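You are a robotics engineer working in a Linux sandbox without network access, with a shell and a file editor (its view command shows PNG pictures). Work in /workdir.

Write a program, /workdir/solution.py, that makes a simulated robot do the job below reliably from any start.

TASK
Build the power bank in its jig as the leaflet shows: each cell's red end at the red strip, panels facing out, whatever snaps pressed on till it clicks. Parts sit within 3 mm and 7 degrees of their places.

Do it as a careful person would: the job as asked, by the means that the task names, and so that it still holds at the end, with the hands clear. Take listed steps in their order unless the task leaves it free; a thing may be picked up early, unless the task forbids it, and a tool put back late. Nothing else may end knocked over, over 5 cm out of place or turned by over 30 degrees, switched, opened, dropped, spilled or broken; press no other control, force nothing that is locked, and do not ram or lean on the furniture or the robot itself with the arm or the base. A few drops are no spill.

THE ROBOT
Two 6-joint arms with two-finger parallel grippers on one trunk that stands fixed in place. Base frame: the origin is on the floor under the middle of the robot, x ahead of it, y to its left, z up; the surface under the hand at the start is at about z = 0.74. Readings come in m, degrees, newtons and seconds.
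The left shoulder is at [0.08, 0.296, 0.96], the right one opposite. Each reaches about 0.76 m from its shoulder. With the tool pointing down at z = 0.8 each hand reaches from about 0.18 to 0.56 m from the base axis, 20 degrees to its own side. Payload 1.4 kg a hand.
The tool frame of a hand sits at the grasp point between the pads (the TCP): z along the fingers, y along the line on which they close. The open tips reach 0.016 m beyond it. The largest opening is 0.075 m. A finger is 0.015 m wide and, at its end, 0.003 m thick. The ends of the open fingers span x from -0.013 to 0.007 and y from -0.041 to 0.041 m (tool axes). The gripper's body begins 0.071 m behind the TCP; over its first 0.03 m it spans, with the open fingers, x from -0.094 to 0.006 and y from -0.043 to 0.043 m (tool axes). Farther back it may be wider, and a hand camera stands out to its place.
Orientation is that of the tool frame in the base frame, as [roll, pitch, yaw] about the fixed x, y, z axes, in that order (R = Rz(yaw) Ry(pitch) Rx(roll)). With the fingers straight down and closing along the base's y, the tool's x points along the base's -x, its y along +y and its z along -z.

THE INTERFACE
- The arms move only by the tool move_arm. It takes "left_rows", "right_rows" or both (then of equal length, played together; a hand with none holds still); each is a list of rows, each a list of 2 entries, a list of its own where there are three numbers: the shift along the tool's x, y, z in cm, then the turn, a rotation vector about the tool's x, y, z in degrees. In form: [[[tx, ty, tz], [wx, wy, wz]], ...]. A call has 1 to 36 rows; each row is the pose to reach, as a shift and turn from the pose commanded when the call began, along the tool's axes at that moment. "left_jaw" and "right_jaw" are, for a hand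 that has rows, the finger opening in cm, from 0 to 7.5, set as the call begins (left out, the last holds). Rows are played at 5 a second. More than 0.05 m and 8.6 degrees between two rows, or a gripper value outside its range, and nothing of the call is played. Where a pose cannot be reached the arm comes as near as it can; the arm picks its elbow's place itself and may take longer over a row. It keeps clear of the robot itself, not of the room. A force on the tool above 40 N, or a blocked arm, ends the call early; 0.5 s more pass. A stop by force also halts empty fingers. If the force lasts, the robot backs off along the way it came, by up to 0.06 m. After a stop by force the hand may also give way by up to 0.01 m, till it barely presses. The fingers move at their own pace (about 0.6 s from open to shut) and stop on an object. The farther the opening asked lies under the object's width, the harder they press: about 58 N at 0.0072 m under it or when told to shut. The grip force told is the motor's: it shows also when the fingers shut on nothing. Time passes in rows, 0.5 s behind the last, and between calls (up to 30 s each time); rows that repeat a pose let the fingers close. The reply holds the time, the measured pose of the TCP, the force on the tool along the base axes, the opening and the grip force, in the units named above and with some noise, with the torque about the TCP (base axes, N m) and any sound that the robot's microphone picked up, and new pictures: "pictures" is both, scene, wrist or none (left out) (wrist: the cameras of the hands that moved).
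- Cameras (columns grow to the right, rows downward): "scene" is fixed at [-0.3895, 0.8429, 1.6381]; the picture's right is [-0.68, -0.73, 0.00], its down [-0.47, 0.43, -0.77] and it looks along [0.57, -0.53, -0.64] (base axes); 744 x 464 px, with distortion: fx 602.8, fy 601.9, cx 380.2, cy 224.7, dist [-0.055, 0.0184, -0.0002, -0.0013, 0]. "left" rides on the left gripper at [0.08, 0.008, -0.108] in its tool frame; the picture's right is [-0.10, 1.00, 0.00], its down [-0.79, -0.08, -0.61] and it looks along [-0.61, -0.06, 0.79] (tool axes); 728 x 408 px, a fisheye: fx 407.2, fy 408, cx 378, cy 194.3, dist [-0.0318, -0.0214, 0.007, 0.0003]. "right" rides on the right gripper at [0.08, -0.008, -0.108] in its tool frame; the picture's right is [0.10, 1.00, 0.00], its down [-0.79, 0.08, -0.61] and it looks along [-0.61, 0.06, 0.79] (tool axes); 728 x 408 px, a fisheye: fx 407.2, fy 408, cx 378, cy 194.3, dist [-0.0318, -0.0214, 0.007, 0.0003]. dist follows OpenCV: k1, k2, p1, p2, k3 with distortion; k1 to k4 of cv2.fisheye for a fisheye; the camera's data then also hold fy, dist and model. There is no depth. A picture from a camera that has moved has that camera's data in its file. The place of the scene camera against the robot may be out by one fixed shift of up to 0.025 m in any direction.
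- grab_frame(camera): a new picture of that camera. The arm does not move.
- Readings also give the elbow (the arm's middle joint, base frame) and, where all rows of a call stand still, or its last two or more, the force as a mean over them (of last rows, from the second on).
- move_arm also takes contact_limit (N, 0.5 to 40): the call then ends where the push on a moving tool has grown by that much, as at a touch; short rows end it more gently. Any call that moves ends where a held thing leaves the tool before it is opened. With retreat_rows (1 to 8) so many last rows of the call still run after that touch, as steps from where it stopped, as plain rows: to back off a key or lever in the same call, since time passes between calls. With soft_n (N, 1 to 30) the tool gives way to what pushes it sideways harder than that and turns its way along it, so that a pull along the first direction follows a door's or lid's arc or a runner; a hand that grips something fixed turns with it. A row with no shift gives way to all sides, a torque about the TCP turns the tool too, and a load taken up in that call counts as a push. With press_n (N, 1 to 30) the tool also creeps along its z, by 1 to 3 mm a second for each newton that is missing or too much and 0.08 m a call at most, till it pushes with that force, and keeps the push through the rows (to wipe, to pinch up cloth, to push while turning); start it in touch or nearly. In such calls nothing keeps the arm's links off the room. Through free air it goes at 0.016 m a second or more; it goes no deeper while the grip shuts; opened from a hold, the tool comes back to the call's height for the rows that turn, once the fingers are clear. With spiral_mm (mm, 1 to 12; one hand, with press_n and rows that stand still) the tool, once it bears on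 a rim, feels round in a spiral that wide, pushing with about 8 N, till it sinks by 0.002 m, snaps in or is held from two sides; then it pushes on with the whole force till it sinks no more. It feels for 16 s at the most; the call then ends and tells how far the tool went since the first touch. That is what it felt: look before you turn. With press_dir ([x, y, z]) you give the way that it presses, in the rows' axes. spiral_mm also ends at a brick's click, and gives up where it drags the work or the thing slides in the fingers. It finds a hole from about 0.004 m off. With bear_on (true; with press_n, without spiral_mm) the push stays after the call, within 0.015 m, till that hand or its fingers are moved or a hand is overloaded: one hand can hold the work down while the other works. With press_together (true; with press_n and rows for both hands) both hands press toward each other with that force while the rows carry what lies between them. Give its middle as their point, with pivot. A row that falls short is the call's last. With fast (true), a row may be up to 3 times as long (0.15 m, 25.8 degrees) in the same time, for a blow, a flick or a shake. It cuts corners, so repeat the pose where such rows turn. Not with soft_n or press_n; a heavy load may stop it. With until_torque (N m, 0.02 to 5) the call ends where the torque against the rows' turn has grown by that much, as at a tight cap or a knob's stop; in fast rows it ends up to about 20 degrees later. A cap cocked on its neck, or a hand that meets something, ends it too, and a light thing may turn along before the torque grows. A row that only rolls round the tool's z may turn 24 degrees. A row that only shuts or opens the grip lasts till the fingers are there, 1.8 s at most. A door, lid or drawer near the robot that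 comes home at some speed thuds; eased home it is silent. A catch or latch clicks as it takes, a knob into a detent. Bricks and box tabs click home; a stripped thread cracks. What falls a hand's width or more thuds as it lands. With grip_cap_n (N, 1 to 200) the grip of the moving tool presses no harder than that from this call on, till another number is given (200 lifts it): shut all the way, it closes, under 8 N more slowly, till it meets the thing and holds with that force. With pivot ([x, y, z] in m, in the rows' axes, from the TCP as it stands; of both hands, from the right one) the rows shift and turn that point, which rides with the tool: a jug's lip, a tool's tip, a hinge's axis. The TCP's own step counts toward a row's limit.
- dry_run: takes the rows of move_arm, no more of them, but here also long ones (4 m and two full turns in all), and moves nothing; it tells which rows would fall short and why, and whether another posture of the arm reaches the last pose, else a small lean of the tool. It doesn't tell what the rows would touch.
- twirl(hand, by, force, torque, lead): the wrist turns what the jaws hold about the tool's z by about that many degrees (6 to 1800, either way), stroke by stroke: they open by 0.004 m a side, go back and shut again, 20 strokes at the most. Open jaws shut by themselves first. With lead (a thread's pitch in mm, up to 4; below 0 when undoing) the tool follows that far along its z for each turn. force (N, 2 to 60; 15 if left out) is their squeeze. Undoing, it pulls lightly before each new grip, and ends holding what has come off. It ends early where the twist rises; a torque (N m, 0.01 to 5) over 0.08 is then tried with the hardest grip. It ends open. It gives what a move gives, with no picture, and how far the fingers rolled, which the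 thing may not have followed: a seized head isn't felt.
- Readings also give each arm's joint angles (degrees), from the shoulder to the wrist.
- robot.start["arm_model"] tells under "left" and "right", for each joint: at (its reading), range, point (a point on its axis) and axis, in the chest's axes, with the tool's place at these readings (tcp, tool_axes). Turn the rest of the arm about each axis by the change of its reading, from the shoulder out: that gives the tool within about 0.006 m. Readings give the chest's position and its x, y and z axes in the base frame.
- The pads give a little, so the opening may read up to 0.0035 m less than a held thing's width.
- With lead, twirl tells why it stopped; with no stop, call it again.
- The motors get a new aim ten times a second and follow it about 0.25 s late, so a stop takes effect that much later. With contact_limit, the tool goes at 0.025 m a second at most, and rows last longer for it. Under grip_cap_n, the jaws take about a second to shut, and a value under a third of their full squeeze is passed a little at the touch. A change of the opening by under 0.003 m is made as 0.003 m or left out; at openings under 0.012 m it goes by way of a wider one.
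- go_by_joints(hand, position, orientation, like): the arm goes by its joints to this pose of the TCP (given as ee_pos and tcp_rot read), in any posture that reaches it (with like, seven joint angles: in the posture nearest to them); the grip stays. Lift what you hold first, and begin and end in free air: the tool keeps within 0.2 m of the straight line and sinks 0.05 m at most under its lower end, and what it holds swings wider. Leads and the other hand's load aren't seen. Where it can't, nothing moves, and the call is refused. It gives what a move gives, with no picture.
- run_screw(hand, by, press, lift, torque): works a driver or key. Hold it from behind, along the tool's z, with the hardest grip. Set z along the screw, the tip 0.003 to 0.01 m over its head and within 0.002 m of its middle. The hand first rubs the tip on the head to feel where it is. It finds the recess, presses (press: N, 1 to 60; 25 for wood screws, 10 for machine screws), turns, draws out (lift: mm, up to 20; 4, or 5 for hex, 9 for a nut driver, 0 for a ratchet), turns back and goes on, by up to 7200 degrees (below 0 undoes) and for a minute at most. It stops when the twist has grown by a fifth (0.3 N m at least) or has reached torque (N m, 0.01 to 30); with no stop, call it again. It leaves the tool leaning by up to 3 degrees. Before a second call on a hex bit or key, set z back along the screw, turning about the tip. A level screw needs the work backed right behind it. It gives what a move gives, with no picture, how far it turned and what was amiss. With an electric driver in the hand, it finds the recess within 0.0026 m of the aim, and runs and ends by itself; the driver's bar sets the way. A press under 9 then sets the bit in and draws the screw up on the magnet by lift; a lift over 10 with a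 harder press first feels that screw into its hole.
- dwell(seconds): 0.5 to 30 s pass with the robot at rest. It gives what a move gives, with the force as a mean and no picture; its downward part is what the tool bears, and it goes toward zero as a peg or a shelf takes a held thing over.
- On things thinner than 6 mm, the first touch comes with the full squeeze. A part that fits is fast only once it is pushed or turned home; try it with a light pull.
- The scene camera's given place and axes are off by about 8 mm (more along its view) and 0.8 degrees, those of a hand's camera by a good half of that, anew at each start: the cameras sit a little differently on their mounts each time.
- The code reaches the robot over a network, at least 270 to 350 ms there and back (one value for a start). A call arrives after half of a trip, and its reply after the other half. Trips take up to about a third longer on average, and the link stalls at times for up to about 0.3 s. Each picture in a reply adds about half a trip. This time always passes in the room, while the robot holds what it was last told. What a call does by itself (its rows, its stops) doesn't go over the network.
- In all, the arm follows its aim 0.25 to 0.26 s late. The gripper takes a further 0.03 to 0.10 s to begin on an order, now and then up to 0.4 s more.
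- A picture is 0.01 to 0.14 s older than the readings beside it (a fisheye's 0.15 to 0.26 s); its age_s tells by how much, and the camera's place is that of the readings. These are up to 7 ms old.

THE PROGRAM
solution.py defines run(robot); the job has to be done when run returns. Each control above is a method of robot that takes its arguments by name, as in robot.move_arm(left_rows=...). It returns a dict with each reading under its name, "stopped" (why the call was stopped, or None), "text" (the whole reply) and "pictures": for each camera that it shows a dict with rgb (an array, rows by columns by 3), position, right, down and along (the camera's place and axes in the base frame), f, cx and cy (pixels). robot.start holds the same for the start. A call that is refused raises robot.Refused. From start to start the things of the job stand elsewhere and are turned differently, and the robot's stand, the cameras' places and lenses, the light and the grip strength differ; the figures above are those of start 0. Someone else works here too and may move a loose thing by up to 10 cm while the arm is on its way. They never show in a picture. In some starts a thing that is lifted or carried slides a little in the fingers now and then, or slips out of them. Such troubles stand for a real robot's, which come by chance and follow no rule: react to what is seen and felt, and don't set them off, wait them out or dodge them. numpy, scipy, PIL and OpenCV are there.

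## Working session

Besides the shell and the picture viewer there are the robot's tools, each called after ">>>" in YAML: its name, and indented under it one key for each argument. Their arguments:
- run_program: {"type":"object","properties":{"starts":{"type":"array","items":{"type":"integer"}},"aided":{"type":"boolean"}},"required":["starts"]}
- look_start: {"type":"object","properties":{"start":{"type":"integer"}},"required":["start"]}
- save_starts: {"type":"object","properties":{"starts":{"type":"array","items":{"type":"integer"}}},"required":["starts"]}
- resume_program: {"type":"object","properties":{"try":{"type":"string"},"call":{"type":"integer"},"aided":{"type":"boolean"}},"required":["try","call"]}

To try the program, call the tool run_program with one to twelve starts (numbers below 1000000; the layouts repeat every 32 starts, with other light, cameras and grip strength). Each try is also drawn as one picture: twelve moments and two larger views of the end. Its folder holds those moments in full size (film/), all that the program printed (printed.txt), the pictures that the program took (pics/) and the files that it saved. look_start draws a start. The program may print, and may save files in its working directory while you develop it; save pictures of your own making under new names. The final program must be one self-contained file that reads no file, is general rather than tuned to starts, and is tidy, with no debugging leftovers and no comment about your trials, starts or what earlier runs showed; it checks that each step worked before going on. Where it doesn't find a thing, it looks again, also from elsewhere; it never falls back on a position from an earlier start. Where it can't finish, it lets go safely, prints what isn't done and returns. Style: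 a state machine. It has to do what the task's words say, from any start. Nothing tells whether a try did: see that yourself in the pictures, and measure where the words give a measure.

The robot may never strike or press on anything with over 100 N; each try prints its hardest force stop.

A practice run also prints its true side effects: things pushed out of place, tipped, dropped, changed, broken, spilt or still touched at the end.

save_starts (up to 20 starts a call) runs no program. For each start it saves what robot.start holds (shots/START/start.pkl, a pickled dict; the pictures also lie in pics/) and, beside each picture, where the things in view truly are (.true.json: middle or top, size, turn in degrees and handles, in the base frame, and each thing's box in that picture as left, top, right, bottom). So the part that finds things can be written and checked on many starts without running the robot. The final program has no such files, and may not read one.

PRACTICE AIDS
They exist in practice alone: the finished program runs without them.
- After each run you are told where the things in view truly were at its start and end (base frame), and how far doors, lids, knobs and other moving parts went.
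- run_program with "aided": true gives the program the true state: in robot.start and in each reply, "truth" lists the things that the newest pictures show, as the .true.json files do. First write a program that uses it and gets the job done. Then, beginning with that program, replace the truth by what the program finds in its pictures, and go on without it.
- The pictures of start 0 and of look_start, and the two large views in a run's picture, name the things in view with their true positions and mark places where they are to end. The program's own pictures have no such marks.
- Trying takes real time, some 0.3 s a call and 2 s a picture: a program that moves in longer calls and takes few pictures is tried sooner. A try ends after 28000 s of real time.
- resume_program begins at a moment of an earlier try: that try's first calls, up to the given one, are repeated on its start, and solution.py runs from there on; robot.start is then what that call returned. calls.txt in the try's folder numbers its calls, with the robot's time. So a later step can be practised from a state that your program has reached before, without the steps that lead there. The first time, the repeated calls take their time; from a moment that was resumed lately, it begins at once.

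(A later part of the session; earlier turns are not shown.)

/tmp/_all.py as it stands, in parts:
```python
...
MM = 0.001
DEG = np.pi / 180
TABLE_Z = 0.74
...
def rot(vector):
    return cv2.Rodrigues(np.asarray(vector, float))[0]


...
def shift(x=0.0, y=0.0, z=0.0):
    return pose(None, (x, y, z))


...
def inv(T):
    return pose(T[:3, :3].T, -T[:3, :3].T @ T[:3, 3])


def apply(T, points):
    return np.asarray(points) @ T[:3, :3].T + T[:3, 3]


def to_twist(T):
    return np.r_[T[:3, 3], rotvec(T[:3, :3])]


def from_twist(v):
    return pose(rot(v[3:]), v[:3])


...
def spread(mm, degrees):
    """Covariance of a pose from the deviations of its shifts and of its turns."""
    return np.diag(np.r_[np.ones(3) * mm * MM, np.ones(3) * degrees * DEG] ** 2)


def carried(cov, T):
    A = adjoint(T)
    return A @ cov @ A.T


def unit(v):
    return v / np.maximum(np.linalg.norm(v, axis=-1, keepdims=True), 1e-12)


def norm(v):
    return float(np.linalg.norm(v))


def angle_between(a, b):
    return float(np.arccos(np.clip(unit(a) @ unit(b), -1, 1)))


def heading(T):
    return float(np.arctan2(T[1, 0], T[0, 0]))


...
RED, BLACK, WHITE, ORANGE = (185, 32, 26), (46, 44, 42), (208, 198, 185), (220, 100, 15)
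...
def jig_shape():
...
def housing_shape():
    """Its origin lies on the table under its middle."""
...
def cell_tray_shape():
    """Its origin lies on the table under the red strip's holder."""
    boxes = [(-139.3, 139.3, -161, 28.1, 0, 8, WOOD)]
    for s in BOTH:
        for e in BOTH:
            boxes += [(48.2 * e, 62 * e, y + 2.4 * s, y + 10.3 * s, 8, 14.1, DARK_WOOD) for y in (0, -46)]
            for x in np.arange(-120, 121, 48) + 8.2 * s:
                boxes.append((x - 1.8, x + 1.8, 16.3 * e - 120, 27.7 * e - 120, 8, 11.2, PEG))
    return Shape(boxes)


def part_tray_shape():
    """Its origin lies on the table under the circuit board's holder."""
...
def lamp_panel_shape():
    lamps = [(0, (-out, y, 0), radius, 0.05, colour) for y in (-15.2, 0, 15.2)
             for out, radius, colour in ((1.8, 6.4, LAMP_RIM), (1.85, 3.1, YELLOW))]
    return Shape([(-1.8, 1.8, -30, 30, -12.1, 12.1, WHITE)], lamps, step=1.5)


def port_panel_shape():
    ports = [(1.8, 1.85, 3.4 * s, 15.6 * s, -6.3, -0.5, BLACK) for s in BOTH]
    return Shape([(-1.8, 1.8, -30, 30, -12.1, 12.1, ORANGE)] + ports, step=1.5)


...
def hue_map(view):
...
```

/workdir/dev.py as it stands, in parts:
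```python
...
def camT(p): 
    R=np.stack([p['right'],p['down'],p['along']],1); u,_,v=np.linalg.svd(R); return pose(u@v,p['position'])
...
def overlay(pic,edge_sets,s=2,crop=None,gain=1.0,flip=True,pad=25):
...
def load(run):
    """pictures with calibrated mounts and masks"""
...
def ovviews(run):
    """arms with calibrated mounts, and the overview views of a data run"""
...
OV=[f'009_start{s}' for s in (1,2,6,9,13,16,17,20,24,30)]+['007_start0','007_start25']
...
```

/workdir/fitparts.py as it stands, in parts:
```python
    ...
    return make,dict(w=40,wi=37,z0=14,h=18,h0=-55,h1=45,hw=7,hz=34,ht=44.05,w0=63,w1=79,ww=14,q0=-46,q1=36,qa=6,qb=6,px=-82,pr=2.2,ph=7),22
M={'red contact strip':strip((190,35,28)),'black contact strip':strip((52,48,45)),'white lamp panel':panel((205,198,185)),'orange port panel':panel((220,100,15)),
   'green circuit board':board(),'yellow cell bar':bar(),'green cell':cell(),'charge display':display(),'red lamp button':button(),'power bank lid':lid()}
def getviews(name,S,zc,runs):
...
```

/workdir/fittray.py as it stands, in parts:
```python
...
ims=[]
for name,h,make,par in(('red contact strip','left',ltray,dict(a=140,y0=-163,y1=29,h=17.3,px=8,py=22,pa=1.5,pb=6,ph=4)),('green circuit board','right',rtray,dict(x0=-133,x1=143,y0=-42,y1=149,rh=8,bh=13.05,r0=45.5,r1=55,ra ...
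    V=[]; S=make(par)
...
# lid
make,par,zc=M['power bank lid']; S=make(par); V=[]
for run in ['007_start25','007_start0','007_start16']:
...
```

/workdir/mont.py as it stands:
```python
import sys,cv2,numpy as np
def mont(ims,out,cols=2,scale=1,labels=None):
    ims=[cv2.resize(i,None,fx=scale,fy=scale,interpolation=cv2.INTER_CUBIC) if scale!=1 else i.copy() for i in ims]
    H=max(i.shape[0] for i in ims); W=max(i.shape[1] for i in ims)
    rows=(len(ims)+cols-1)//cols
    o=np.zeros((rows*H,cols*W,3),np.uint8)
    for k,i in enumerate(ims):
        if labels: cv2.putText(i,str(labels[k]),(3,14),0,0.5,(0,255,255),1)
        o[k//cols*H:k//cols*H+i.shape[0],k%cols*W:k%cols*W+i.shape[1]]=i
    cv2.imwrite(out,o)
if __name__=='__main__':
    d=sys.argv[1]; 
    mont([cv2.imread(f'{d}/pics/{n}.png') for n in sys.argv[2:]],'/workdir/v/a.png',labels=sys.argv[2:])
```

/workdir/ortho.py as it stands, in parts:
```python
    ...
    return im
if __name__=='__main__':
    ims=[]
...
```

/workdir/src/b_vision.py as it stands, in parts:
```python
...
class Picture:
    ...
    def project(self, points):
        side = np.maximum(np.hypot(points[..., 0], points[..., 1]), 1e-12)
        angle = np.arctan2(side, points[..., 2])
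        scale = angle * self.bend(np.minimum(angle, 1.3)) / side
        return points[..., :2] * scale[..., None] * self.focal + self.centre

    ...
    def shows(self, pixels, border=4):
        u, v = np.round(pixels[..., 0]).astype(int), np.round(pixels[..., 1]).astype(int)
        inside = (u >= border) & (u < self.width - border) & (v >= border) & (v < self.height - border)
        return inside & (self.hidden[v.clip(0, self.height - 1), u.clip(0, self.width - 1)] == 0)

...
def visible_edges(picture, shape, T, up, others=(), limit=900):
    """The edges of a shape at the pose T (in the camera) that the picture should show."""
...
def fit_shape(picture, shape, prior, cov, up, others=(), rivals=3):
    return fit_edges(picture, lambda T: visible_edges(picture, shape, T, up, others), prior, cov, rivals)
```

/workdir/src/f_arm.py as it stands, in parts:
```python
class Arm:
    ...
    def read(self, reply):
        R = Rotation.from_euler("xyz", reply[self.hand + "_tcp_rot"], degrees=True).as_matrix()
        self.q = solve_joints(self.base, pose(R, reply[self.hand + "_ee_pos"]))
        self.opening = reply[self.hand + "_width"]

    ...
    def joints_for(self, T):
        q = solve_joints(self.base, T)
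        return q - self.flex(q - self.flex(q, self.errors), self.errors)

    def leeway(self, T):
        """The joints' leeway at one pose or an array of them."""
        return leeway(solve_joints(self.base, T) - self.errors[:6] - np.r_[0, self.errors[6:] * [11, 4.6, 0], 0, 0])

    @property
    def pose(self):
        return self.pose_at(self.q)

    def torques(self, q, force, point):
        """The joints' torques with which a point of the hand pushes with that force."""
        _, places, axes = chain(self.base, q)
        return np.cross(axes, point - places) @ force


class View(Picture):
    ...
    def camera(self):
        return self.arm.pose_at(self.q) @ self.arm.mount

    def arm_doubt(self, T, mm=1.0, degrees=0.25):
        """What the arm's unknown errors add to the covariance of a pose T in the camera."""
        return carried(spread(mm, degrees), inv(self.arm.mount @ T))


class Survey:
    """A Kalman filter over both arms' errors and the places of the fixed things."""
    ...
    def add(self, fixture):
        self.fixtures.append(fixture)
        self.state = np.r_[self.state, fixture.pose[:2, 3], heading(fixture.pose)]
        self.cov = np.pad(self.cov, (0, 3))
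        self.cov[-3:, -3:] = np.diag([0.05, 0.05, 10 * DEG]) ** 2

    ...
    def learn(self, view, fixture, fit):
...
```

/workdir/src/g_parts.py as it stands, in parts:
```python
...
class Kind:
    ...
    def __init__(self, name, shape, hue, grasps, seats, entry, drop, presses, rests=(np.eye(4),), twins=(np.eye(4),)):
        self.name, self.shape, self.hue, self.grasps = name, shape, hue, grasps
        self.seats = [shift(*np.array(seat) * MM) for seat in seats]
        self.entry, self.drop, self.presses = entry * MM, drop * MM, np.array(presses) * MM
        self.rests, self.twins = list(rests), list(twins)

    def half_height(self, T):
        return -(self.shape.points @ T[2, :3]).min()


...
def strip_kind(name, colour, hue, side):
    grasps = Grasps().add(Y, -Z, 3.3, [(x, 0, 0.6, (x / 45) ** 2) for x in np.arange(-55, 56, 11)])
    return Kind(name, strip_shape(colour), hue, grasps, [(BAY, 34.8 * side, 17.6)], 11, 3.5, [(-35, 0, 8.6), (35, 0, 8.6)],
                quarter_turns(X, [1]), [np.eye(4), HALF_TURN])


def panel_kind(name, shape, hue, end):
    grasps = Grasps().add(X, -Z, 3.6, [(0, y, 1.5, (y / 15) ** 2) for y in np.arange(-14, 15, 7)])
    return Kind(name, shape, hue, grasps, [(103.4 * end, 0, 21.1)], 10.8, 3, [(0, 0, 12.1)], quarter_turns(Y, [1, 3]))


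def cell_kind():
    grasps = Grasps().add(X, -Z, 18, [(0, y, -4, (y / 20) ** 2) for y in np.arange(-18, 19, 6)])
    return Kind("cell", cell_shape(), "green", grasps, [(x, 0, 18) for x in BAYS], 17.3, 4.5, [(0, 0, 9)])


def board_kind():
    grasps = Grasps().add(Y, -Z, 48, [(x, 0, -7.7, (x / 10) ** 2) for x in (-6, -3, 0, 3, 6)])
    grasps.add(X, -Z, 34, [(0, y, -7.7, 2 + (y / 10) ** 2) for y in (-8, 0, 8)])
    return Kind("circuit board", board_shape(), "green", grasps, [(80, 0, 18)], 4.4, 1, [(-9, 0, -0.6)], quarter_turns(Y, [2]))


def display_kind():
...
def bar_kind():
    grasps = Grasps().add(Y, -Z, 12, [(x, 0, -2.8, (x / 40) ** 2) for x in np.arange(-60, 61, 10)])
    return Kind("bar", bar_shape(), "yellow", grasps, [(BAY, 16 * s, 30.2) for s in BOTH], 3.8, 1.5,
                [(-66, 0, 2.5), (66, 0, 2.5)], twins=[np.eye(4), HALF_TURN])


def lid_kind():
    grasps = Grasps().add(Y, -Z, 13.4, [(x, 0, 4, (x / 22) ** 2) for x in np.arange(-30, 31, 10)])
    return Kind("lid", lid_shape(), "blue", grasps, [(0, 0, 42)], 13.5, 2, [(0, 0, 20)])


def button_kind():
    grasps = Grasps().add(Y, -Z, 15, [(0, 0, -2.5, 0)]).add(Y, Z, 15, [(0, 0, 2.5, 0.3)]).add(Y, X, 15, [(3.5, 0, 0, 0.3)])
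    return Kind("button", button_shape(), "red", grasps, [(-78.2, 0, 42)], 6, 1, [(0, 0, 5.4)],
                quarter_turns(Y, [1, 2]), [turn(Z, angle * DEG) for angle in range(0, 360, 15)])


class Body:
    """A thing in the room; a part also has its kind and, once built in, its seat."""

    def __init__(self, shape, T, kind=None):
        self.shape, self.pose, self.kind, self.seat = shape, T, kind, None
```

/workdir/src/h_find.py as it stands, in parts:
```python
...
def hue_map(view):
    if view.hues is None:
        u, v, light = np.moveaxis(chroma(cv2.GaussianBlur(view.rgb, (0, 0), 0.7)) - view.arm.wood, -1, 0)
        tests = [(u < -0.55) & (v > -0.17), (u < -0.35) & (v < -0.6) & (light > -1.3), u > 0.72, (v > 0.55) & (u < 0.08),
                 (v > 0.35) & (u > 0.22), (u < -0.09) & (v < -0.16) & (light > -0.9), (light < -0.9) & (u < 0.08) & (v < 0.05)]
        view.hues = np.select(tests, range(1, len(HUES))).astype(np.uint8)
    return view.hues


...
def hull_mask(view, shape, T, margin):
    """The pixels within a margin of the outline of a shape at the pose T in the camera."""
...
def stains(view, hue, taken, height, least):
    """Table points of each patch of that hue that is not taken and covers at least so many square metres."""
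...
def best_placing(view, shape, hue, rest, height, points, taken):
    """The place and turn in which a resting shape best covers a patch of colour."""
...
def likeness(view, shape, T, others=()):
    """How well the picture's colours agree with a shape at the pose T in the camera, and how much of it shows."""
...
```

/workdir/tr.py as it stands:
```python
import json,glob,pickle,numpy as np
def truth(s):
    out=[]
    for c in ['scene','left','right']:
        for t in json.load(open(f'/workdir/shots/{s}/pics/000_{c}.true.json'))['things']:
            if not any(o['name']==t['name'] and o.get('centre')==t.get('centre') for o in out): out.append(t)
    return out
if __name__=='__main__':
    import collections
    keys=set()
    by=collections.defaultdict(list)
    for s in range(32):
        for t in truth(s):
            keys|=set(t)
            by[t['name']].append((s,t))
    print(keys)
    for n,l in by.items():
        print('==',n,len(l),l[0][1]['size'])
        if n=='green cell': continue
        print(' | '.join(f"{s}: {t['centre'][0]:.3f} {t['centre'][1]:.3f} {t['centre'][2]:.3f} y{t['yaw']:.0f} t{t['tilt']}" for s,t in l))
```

View /workdir/start0/pics/000_scene.png

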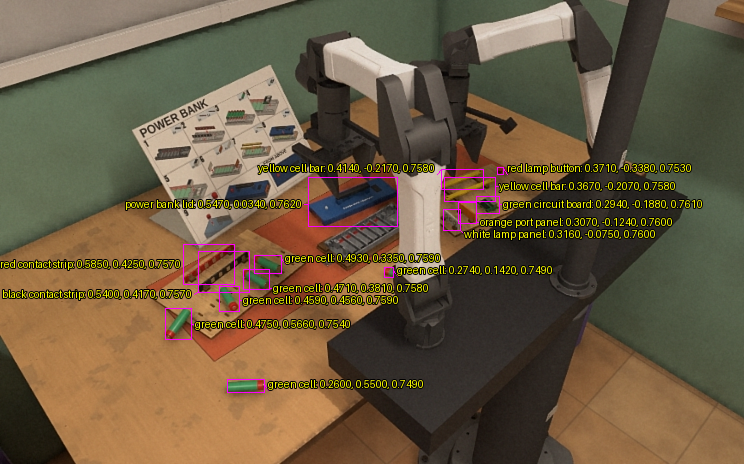

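```bash
cd /workdir; python3 - <<'E'
import re
s=open('src/g_parts.py').read()
s=s[:s.index('class Body:')]+'''class Body:
    """A thing in the room; a part also has its kind and, once built in, its seat."""

    def __init__(self, shape, T, kind=None, cov=None):
        self.shape, self.pose, self.kind, self.cov, self.seat = shape, T, kind, cov, None

    @property
    def place(self):
        return self.pose[:3, 3]

    def distance(self, points):
        return self.shape.distance(apply(inv(self.pose), points))
'''
open('src/g_parts.py','w').write(s)
s=open('src/h_find.py').read()
s=s.replace("u > 0.72","u > 0.62")
open('src/h_find.py','w').write(s)
E
cat > src/i_scene.py <<'E'


class Scene:
    """What is known to be on the table."""

    def __init__(self, arms):
        self.survey = Survey(arms)
        self.housing, self.jig, self.trays, self.parts = None, Body(jig_shape(), None), [], []

    def bodies(self, but=None):
        fixed = [self.housing, self.jig] if self.housing else []
        return [body for body in fixed + self.trays + self.parts if body is not but]

    def around(self, view, body):
        """The other bodies that may cover or back this one in a picture, with their poses in the camera."""
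        reach, to_camera = norm(body.shape.bounds[1] - body.shape.bounds[0]) / 2 + 0.04, inv(view.camera)
        return [(other.shape, to_camera @ other.pose) for other in self.bodies(body) if other.distance(body.place) < reach]

    def taken(self, view):
        """The pixels that known parts and the housing account for."""
        mask = np.zeros(view.hidden.shape, bool)
        for body in self.parts + [self.housing] * bool(self.housing):
            if body.seat is None:
                mask |= hull_mask(view, body.shape, inv(view.camera) @ body.pose, 2.5 * MM)
        return mask

    def floor(self, point):
        """The height of the table or tray at that point."""
        under = np.r_[point[:2], TABLE_Z + 4 * MM]
        return TABLE_Z + 8 * MM * any(tray.distance(under) < 0 for tray in self.trays)

    def sight(self, view, fixture):
        """Finds a fixed thing in a picture and learns from it; gives its pose in the camera if it shows well."""
        prior, cov = self.survey.prior(view, fixture)
        if prior[2, 3] < 0.05 or norm(prior[:3, 3]) > 0.5:
            return None
        fit = fit_shape(view, fixture.shape, prior, cov, view.up, self.around(view, fixture))
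        if fit.count < 80 or fit.score < 0.4 or fit.cost > 40:
            return None
        self.survey.learn(view, fixture, fit)
        self.follow_housing()
        return fit

    def follow_housing(self):
        """Keeps the jig and the built-in parts where the housing is now thought to be."""
        self.jig.pose = self.housing.pose
        for part in self.parts:
            if part.seat is not None:
                part.pose = self.housing.pose @ part.seat

    def find_housing(self, views):
        shape, fits = housing_shape(), []
        for view in views:
            nothing = np.zeros(view.hidden.shape, bool)
            for points in stains(view, "pale", nothing, TABLE_Z + 15 * MM, 0.005):
                prior = inv(view.camera) @ best_placing(view, shape, "pale", np.eye(4), TABLE_Z, points, nothing)
                fit = fit_shape(view, shape, prior, spread([5, 5, 8], [3, 3, 3]), view.up, [(self.jig.shape, prior)])
                fits.append((fit.merit * likeness(view, shape, fit.T)[0] * min(1, fit.count / 400), view, fit))
        merit, view, fit = max(fits, key=lambda entry: entry[0], default=(0, None, None))
        if merit > 0.25:
            self.housing = Body(shape, view.camera @ fit.T)
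            self.survey.add(self.housing)
            self.survey.learn(view, self.housing, fit)
            self.follow_housing()
            for other in views:
                if other is not view:
                    self.sight(other, self.housing)
        return self.housing

    def find_tray(self, views, shape, holders):
        """Looks for a tray under the parts that stand in its holders: (kind, x, y) in millimetres."""
        fits = []
        for kind, x, y in holders:
            for part in [part for part in self.parts if part.kind is kind]:
                view = min(views, key=lambda view: off_centre(view, part.place))
                for twin in kind.twins:
                    level = pose(rot(Z * heading(part.pose @ twin)), (*part.place[:2], TABLE_Z))
                    tray = Body(shape, level @ shift(-x * MM, -y * MM))
                    cov = carried(spread([2, 2, 3], [1.5, 1.5, 2]), shift(x * MM, y * MM))
                    fit = fit_shape(view, shape, inv(view.camera) @ tray.pose, cov, view.up, self.around(view, tray), 1)
                    fits.append((fit.merit * min(1, fit.count / 200), view, fit))
        merit, view, fit = max(fits, key=lambda entry: entry[0], default=(0, None, None))
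        if merit > 0.3:
            tray = Body(shape, view.camera @ fit.T)
            self.trays.append(tray)
            self.survey.add(tray)
            self.survey.learn(view, tray, fit)
            for other in views:
                if other is not view:
                    self.sight(other, tray)
        return merit

    def examine(self, view, part, mm=1.0):
        """Fits a loose part to a picture. Gives how well it matched, and how much the picture has to say."""
        prior, others = inv(view.camera) @ part.pose, self.around(view, part)
        if prior[2, 3] < 0.05 or norm(prior[:3, 3]) > 0.55:
            return 0.0, 0.0
        shown = likeness(view, part.shape, prior, others)[1]
        if shown < 0.35:
            return 0.0, 0.0
        fit = fit_shape(view, part.shape, prior, part.cov + view.arm_doubt(prior, mm, 0.3 * mm), view.up, others)
        match = np.sqrt(max(fit.merit, 0) * likeness(view, part.shape, fit.T, others)[0])
        if match > 0.5:
            part.pose, part.cov = view.camera @ fit.T, 4 * fit.cov + view.arm_doubt(fit.T, 0.5, 0.15)
        return match, shown * min(1, 0.25 / norm(prior[:3, 3])) ** 2

    def ground(self, part):
        """Brings a part down on the table or tray, unless it clearly rests on something higher."""
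        lowest = part.shape.points[(part.shape.points @ part.pose[2, :3]).argmin()]
        point = apply(part.pose, lowest)
        slope = np.r_[part.pose[2, :3], np.zeros(3)]
        gap, variance = point[2] - self.floor(point), slope @ part.cov @ slope + (1.2 * MM) ** 2
        if gap < 2.5 * np.sqrt(variance):
            part.pose = part.pose @ from_twist(-part.cov @ slope * gap / variance)

    def candidate(self, view, kind, points, taken):
        """The pose of a part of that kind that best explains a patch of colour."""
        best, best_match = None, 0.0
        for rest in kind.rests:
            height = TABLE_Z + 6 * MM + kind.half_height(rest)
            part = Body(kind.shape, best_placing(view, kind.shape, kind.hue, rest, height, points, taken), kind)
            ray = inv(part.pose)[:3, :3] @ unit(part.place - view.camera[:3, 3])
            part.cov = carried(spread(2, [kind.tilt, kind.tilt, 4]), inv(rest))
            part.cov[:3, :3] += np.outer(ray, ray) * (7 * MM) ** 2
            match = self.examine(view, part)[0]
            if match > best_match:
                best, best_match = part, match
        return best, best_match

    def find(self, views, kind):
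        """Adds the parts of a kind that are not known yet, as far as the pictures show them."""
        found = []
        for view in views:
            taken = self.taken(view)
            for _ in range(3):
                fresh = False
                for points in stains(view, kind.hue, taken, TABLE_Z + 12 * MM, kind.area):
                    part, match = self.candidate(view, kind, points, taken)
                    if match > 0.5:
                        looks = np.array([self.examine(other, part) for other in views if other is not view] +
                                         [self.examine(view, part)])
                        merit = looks[:, 0] @ looks[:, 1] / (looks[:, 1].sum() + 0.03)
                        found.append((merit, part))
                        if merit > 0.6:
                            self.parts.append(part)
                            taken, fresh = self.taken(view), True
                if not fresh:
                    break
        self.parts = [part for part in self.parts if all(part is not other for _, other in found)]
        for merit, part in sorted(found, key=lambda entry: -entry[0]):
            part.merit = merit
            apart = all(other.distance(part.place) > 0 for other in self.parts)
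            if merit > 0.5 and apart and self.missing(kind):
                self.ground(part)
                self.parts.append(part)
        return found

    def missing(self, kind):
        return len(kind.seats) - sum(part.kind is kind for part in self.parts)


def off_centre(view, point):
    """Smaller for the pictures that show a point nearer and more in their middle."""
    seen = apply(inv(view.camera), point)
    return norm(seen) * (1 + angle_between(seen, np.array([0, -0.15, 1]))) + (not view.shows(view.project(seen), 30))
E
python3 - <<'E'
s=open('/workdir/src/f_arm.py').read()
s=s.replace('''    def arm_doubt(''','''    @property
    def up(self):
        return self.camera[2, :3]

    def arm_doubt(''')
open('/workdir/src/f_arm.py','w').write(s)
s=open('/workdir/src/g_parts.py').read()
s=s.replace('''        self.rests, self.twins = list(rests), list(twins)
''','''        self.rests, self.twins = list(rests), list(twins)
        self.tilt = 12 if name == "cell" else 4
        self.area = 0.25 * np.sort(shape.bounds[1] - shape.bounds[0])[[0, 2]].prod()
''')
open('/workdir/src/g_parts.py','w').write(s)
E
cat > tfind.py <<'E'
from dev import *
K=dict(lid=lid_kind(),bar=bar_kind(),cell=cell_kind(),red=strip_kind('red strip',RED,'red',1),black=strip_kind('black strip',BLACK,'black',-1),
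 port=panel_kind('port panel',port_panel_shape(),'orange',1),board=board_kind(),lamp=panel_kind('lamp panel',lamp_panel_shape(),'pale',-1),display=display_kind(),button=button_kind())
TN=dict(lid='power bank lid',bar='yellow cell bar',cell='green cell',red='red contact strip',black='black contact strip',port='orange port panel',board='green circuit board',lamp='white lamp panel',display='charge display',button='red lamp button')
def one(run,verbose=False):
    arms,V,tr=ovviews(run); S=Scene(arms.values()); t=time.time()
    h=S.find_housing(V)
    out=[f'{run} housing {h.place} {heading(h.pose)/DEG:.1f} {time.time()-t:.1f}s']
    for k,kind in K.items():
        t=time.time(); f=S.find(V,kind); l=[]
        for m,p in sorted(f,key=lambda e:-e[0]):
            d=min([(norm(p.place-x['centre']),(p.place-x['centre'])[2]) for x in tr if x['name']==TN[k]] or [(9,0)])
            l.append(f"{'+' if p in S.parts else '-'}{m:.2f}/{d[0]*1e3:.0f}")
        out.append(f'{k}({time.time()-t:.0f}s) '+' '.join(l)+(' MISSING' if S.missing(kind) else ''))
    t=time.time()
    a=S.find_tray(V,cell_tray_shape(),[(K['red'],0,0),(K['black'],0,-46)])
    b=S.find_tray(V,part_tray_shape(),[(K['board'],0,0),(K['lamp'],-115,0),(K['port'],-65,0)])
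    out.append(f'trays {a:.2f} {b:.2f} {time.time()-t:.0f}s')
    print(' | '.join(out),flush=True)
    return S,V,tr
if __name__=='__main__':
    for r in sys.argv[1:]: one(OV[int(r)])
E
export OMP_NUM_THREADS=1 OPENBLAS_NUM_THREADS=1; python3 tfind.py 0 1 & python3 tfind.py 10 11; wait
```

```text
009_start1 housing [0.4715 0.0854 0.7399] -90.3 4.3s | lid(1s) +0.64/4 | bar(1s) +0.67/14 +0.63/15 | cell(4s) +0.74/4 +0.69/3 +0.69/3 +0.67/10 +0.66/10 +0.59/3 -0.59/7 -0.59/7 -0.59/7 -0.59/8 -0.59/8 -0.52/7 -0.52/7 | red(4s) +0.57/10 -0.57/4 -0.57/4 -0.57/4 -0.57/4 | black(5s) +0.57/9 -0.57/7 -0.57/3 -0.57/4 -0.57/4 -0.57/4 | port(3s) -0.48/8 -0.46/5 -0.40/15 MISSING | board(2s) +0.54/15 -0.54/6 -0.54/6 | lamp(8s) -0.46/6 -0.46/6 MISSING | display(9s) -0.47/4 -0.45/2 -0.45/9 -0.24/69 MISSING | button(1s) +0.68/11 | trays 0.57 0.48 2s
007_start0 housing [0.4305 0.0874 0.74  ] -90.1 2.8s | lid(1s) -0.43/11 -0.43/11 -0.37/29 MISSING | bar(2s) +0.63/24 +0.61/23 -0.54/16 -0.52/27 -0.52/27 | cell(3s) +0.72/10 +0.68/18 +0.68/18 +0.67/18 +0.66/11 +0.57/8 -0.57/13 -0.55/23 -0.55/13 -0.53/15 | red(2s) +0.56/16 -0.56/11 -0.56/11 -0.56/10 | black(7s) +0.53/16 -0.53/11 -0.53/11 -0.53/11 -0.53/11 -0.53/11 | port(4s) -0.48/22 -0.47/17 -0.47/22 MISSING | board(2s) -0.44/21 -0.26/19 MISSING | lamp(16s) -0.32/9 -0.32/10 -0.27/100 -0.27/91 MISSING | display(14s) -0.31/274 MISSING | button(1s) +0.55/28 -0.55/27 | trays 0.63 0.00 1s
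009_start2 housing [0.4745 0.0407 0.7399] -90.0 4.0s | lid(1s) +0.67/4 | bar(3s) +0.58/5 -0.58/4 +0.55/6 -0.55/5 -0.54/6 -0.52/7 -0.51/10 | cell(2s) +0.71/4 +0.70/4 +0.69/3 +0.68/7 +0.66/12 +0.63/4 -0.53/17 | red(3s) +0.54/13 -0.54/11 -0.54/11 -0.54/6 -0.53/8 | black(5s) +0.54/9 -0.54/3 -0.53/3 -0.53/8 | port(3s) +0.53/7 -0.52/6 -0.52/6 | board(4s) +0.53/7 -0.52/6 -0.52/9 | lamp(15s) +0.81/228 -0.79/208 -0.58/294 | display(10s) +0.58/10 -0.58/4 -0.57/4 -0.49/15 -0.20/586 | button(0s) +0.63/6 | trays 0.63 0.46 2s
007_start25 housing [ 0.4173 -0.0088  0.7399] -89.7 3.3s | lid(0s) +0.63/8 | bar(1s) +0.67/3 +0.63/4 | cell(4s) +0.64/11 +0.63/10 +0.62/17 +0.60/5 -0.59/10 -0.59/10 -0.59/10 +0.58/5 -0.58/11 -0.58/11 +0.53/6 -0.32/23 | red(3s) -0.50/12 -0.50/12 -0.49/10 -0.48/9 -0.48/9 MISSING | black(3s) +0.52/9 -0.52/9 -0.52/9 -0.51/8 | port(4s) +0.50/6 -0.49/5 -0.42/5 | board(2s) +0.57/4 -0.56/4 -0.56/5 | lamp(11s) +0.56/476 -0.49/4 -0.49/4 -0.45/3 -0.44/3 -0.00/324 | display(5s)  MISSING | button(4s) +0.73/2 -0.48/769 -0.47/767 -0.44/841 -0.43/813 | trays 0.48 0.54 2s
```

```bash
cd /workdir; cat > t.py <<'E'
from tfind import *
import tfind
run=OV[int(sys.argv[1])]
arms,V,tr=ovviews(run); S=Scene(arms.values())
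o=Scene.sight
def sight(self,view,fx):
    prior,cov=self.survey.prior(view,fx); fit=fit_shape(view,fx.shape,prior,cov,view.up,self.around(view,fx))
    print('  sight',view.arm.hand[0],view.tag,f'{fit.score:.2f} n{fit.count} c{fit.cost:.1f} r{norm(prior[:3,3]):.2f}', (to_twist(inv(prior)@fit.T)*np.r_[[1e3]*3,[1/DEG]*3]).round(1))
    return o(self,view,fx)
Scene.sight=sight
h=S.find_housing(V)
for a in arms.values(): print((a.errors/DEG).round(2))
ims=[]
for k in ['lid','port','board','lamp','display','red','black']:
    f=S.find(V,K[k]); 
    if not f: continue
    p=min(f,key=lambda e:min([norm(e[1].place-x['centre']) for x in tr if x['name']==TN[k]]))[1]
    l=[]; best=None
    for v in V:
        prior,others=inv(v.camera)@p.pose,S.around(v,p)
        if prior[2,3]<.05 or norm(prior[:3,3])>.55 or likeness(v,p.shape,prior,others)[1]<.35: continue
        fit=fit_shape(v,p.shape,prior,p.cov+v.arm_doubt(prior,1,.3),v.up,others); lk=likeness(v,p.shape,fit.T,others)
        l.append(f'{v.arm.hand[0]}{v.tag[2:]} s{fit.score:.2f} n{fit.count} c{fit.cost:.0f} l{lk[0]:.2f} r{norm(prior[:3,3]):.2f}')
        if best is None or norm(prior[:3,3])<best[0]: best=(norm(prior[:3,3]),v,fit,others)
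    print(k,' | '.join(l))
    _,v,fit,others=best; e=visible_edges(v,p.shape,fit.T,v.up,others)
    if k!='lid':
        im=overlay(v,[e],s=3,crop=True,pad=12); rgb=v.rgb; v.rgb=PAL[hue_map(v)]; im2=overlay(v,[e],s=3,crop=True,pad=12); v.rgb=rgb
        ims.append(np.vstack([im,im2]))
H=max(i.shape[0] for i in ims); cv2.imwrite('v/a.png',np.hstack([np.pad(i,((0,H-i.shape[0]),(0,4),(0,0))) for i in ims]))
E
export OMP_NUM_THREADS=1 OPENBLAS_NUM_THREADS=1; python3 t.py 10
```

```text
  sight l ov0 0.65 n900 c3.3 r0.54 [12.   2.5  6.7  0.4 -1.1  0. ]
  sight l ov2 0.70 n900 c4.1 r0.39 [-4.1 12.  -1.1 -0.5 -0.1 -0.1]
  sight l ov3 0.60 n581 c2.5 r0.45 [ 3.9 -0.7  1.3  0.  -0.8 -0.1]
  sight r ov0 0.26 n104 c0.9 r0.66 [  4.1 -21.5 -12.2  -1.6  -0.7   0.6]
  sight r ov1 0.42 n134 c3.4 r0.62 [ 18.2  -7.8 -16.4  -2.7  -1.2  -3. ]
  sight r ov2 0.35 n473 c3.0 r0.49 [  9.4 -16.2 -18.5  -2.5  -1.2  -2. ]
  sight r ov3 0.25 n597 c15.6 r0.54 [ -3.5 -14.3 -19.9   0.    0.   -0.7]
[-0.32 -0.41 -1.79 -1.73 -1.08 -3.12  0.06  0.23  0.69]
[0.   0.   0.   0.   0.   0.   0.07 0.35 0.7 ]
lid l2 s0.61 n667 c0 l0.84 r0.47 | r2 s0.07 n703 c4 l0.46 r0.50
port l2 s0.36 n154 c10 l0.63 r0.47 | l3 s0.31 n151 c5 l0.53 r0.50 | r0 s0.59 n198 c3 l0.67 r0.46 | r3 s0.55 n129 c12 l0.67 r0.37
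board l2 s0.42 n113 c0 l0.66 r0.52 | l3 s0.42 n94 c2 l0.55 r0.55 | r0 s0.12 n148 c2 l0.06 r0.43 | r3 s0.16 n105 c5 l0.14 r0.37
lamp l2 s0.54 n154 c0 l0.76 r0.43 | l3 s0.50 n152 c2 l0.71 r0.47 | r0 s0.21 n271 c8 l0.11 r0.50 | r1 s0.32 n98 c11 l0.15 r0.46 | r2 s0.17 n182 c3 l0.17 r0.36 | r3 s0.28 n168 c11 l0.29 r0.40
display l2 s0.48 n45 c19 l0.11 r0.41 | l3 s0.20 n117 c13 l0.04 r0.45 | r2 s0.41 n145 c1 l0.92 r0.40 | r3 s0.44 n83 c5 l0.96 r0.44
red l1 s0.65 n206 c1 l0.58 r0.46 | l2 s0.62 n220 c0 l0.69 r0.50
black l1 s0.63 n296 c2 l0.49 r0.43 | l2 s0.65 n215 c1 l0.50 r0.47 | l3 s0.66 n239 c1 l0.45 r0.54
```

View /workdir/v/a.png

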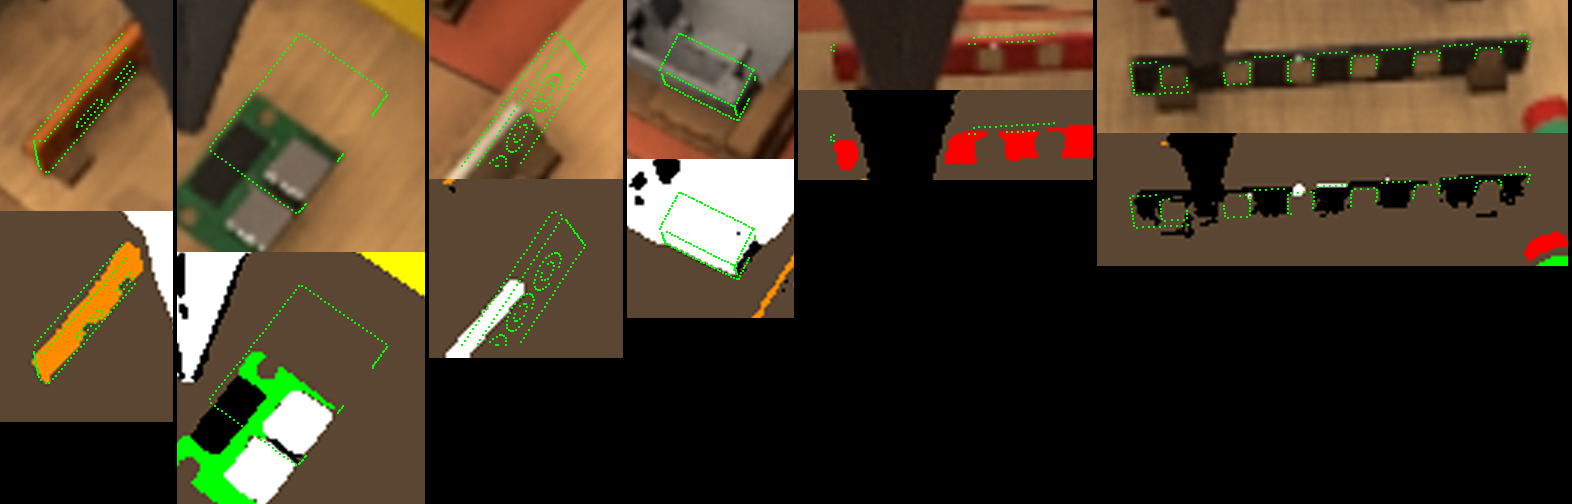

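```bash
cd /workdir; cat > t.py <<'E'
from dev import *
from tr import truth
ims=[];lab=[]
for s in [0,2,6,9,13,17,20,25]:
    st=pickle.load(open(f'shots/{s}/start.pkl','rb')); p=st['pictures']['scene']
    C=camT(p); K=np.array([[p['f'],0,p['cx']],[0,p['fy'],p['cy']],[0,0,1]])
    xs=np.arange(0.95,0.15,-.0025); ys=np.arange(0.62,-0.5,-.0025)
    P=np.stack(list(np.meshgrid(xs,ys,indexing='ij'))+[np.full((len(xs),len(ys)),.74)],-1)
    uv=cv2.projectPoints(apply(inv(C),P.reshape(-1,3)),np.zeros(3),np.zeros(3),K,np.array(p['dist']))[0].reshape(len(xs),len(ys),2).astype(np.float32)
    im=cv2.remap(p['rgb'][...,::-1].copy(),uv[...,0],uv[...,1],cv2.INTER_LINEAR)
    for x in np.arange(.2,.95,.1): 
        for y in np.arange(-.4,.61,.1): cv2.circle(im,(int((.62-y)/.0025),int((.95-x)/.0025)),1,(255,255,0) if abs(y)>.01 and abs(x-.5)>.01 else (0,0,255),-1)
    ims.append(im); lab.append(str(s))
mont(ims,'v/a.png',4,0.9,lab)
E
python3 t.py
```

```text
(no output)
```

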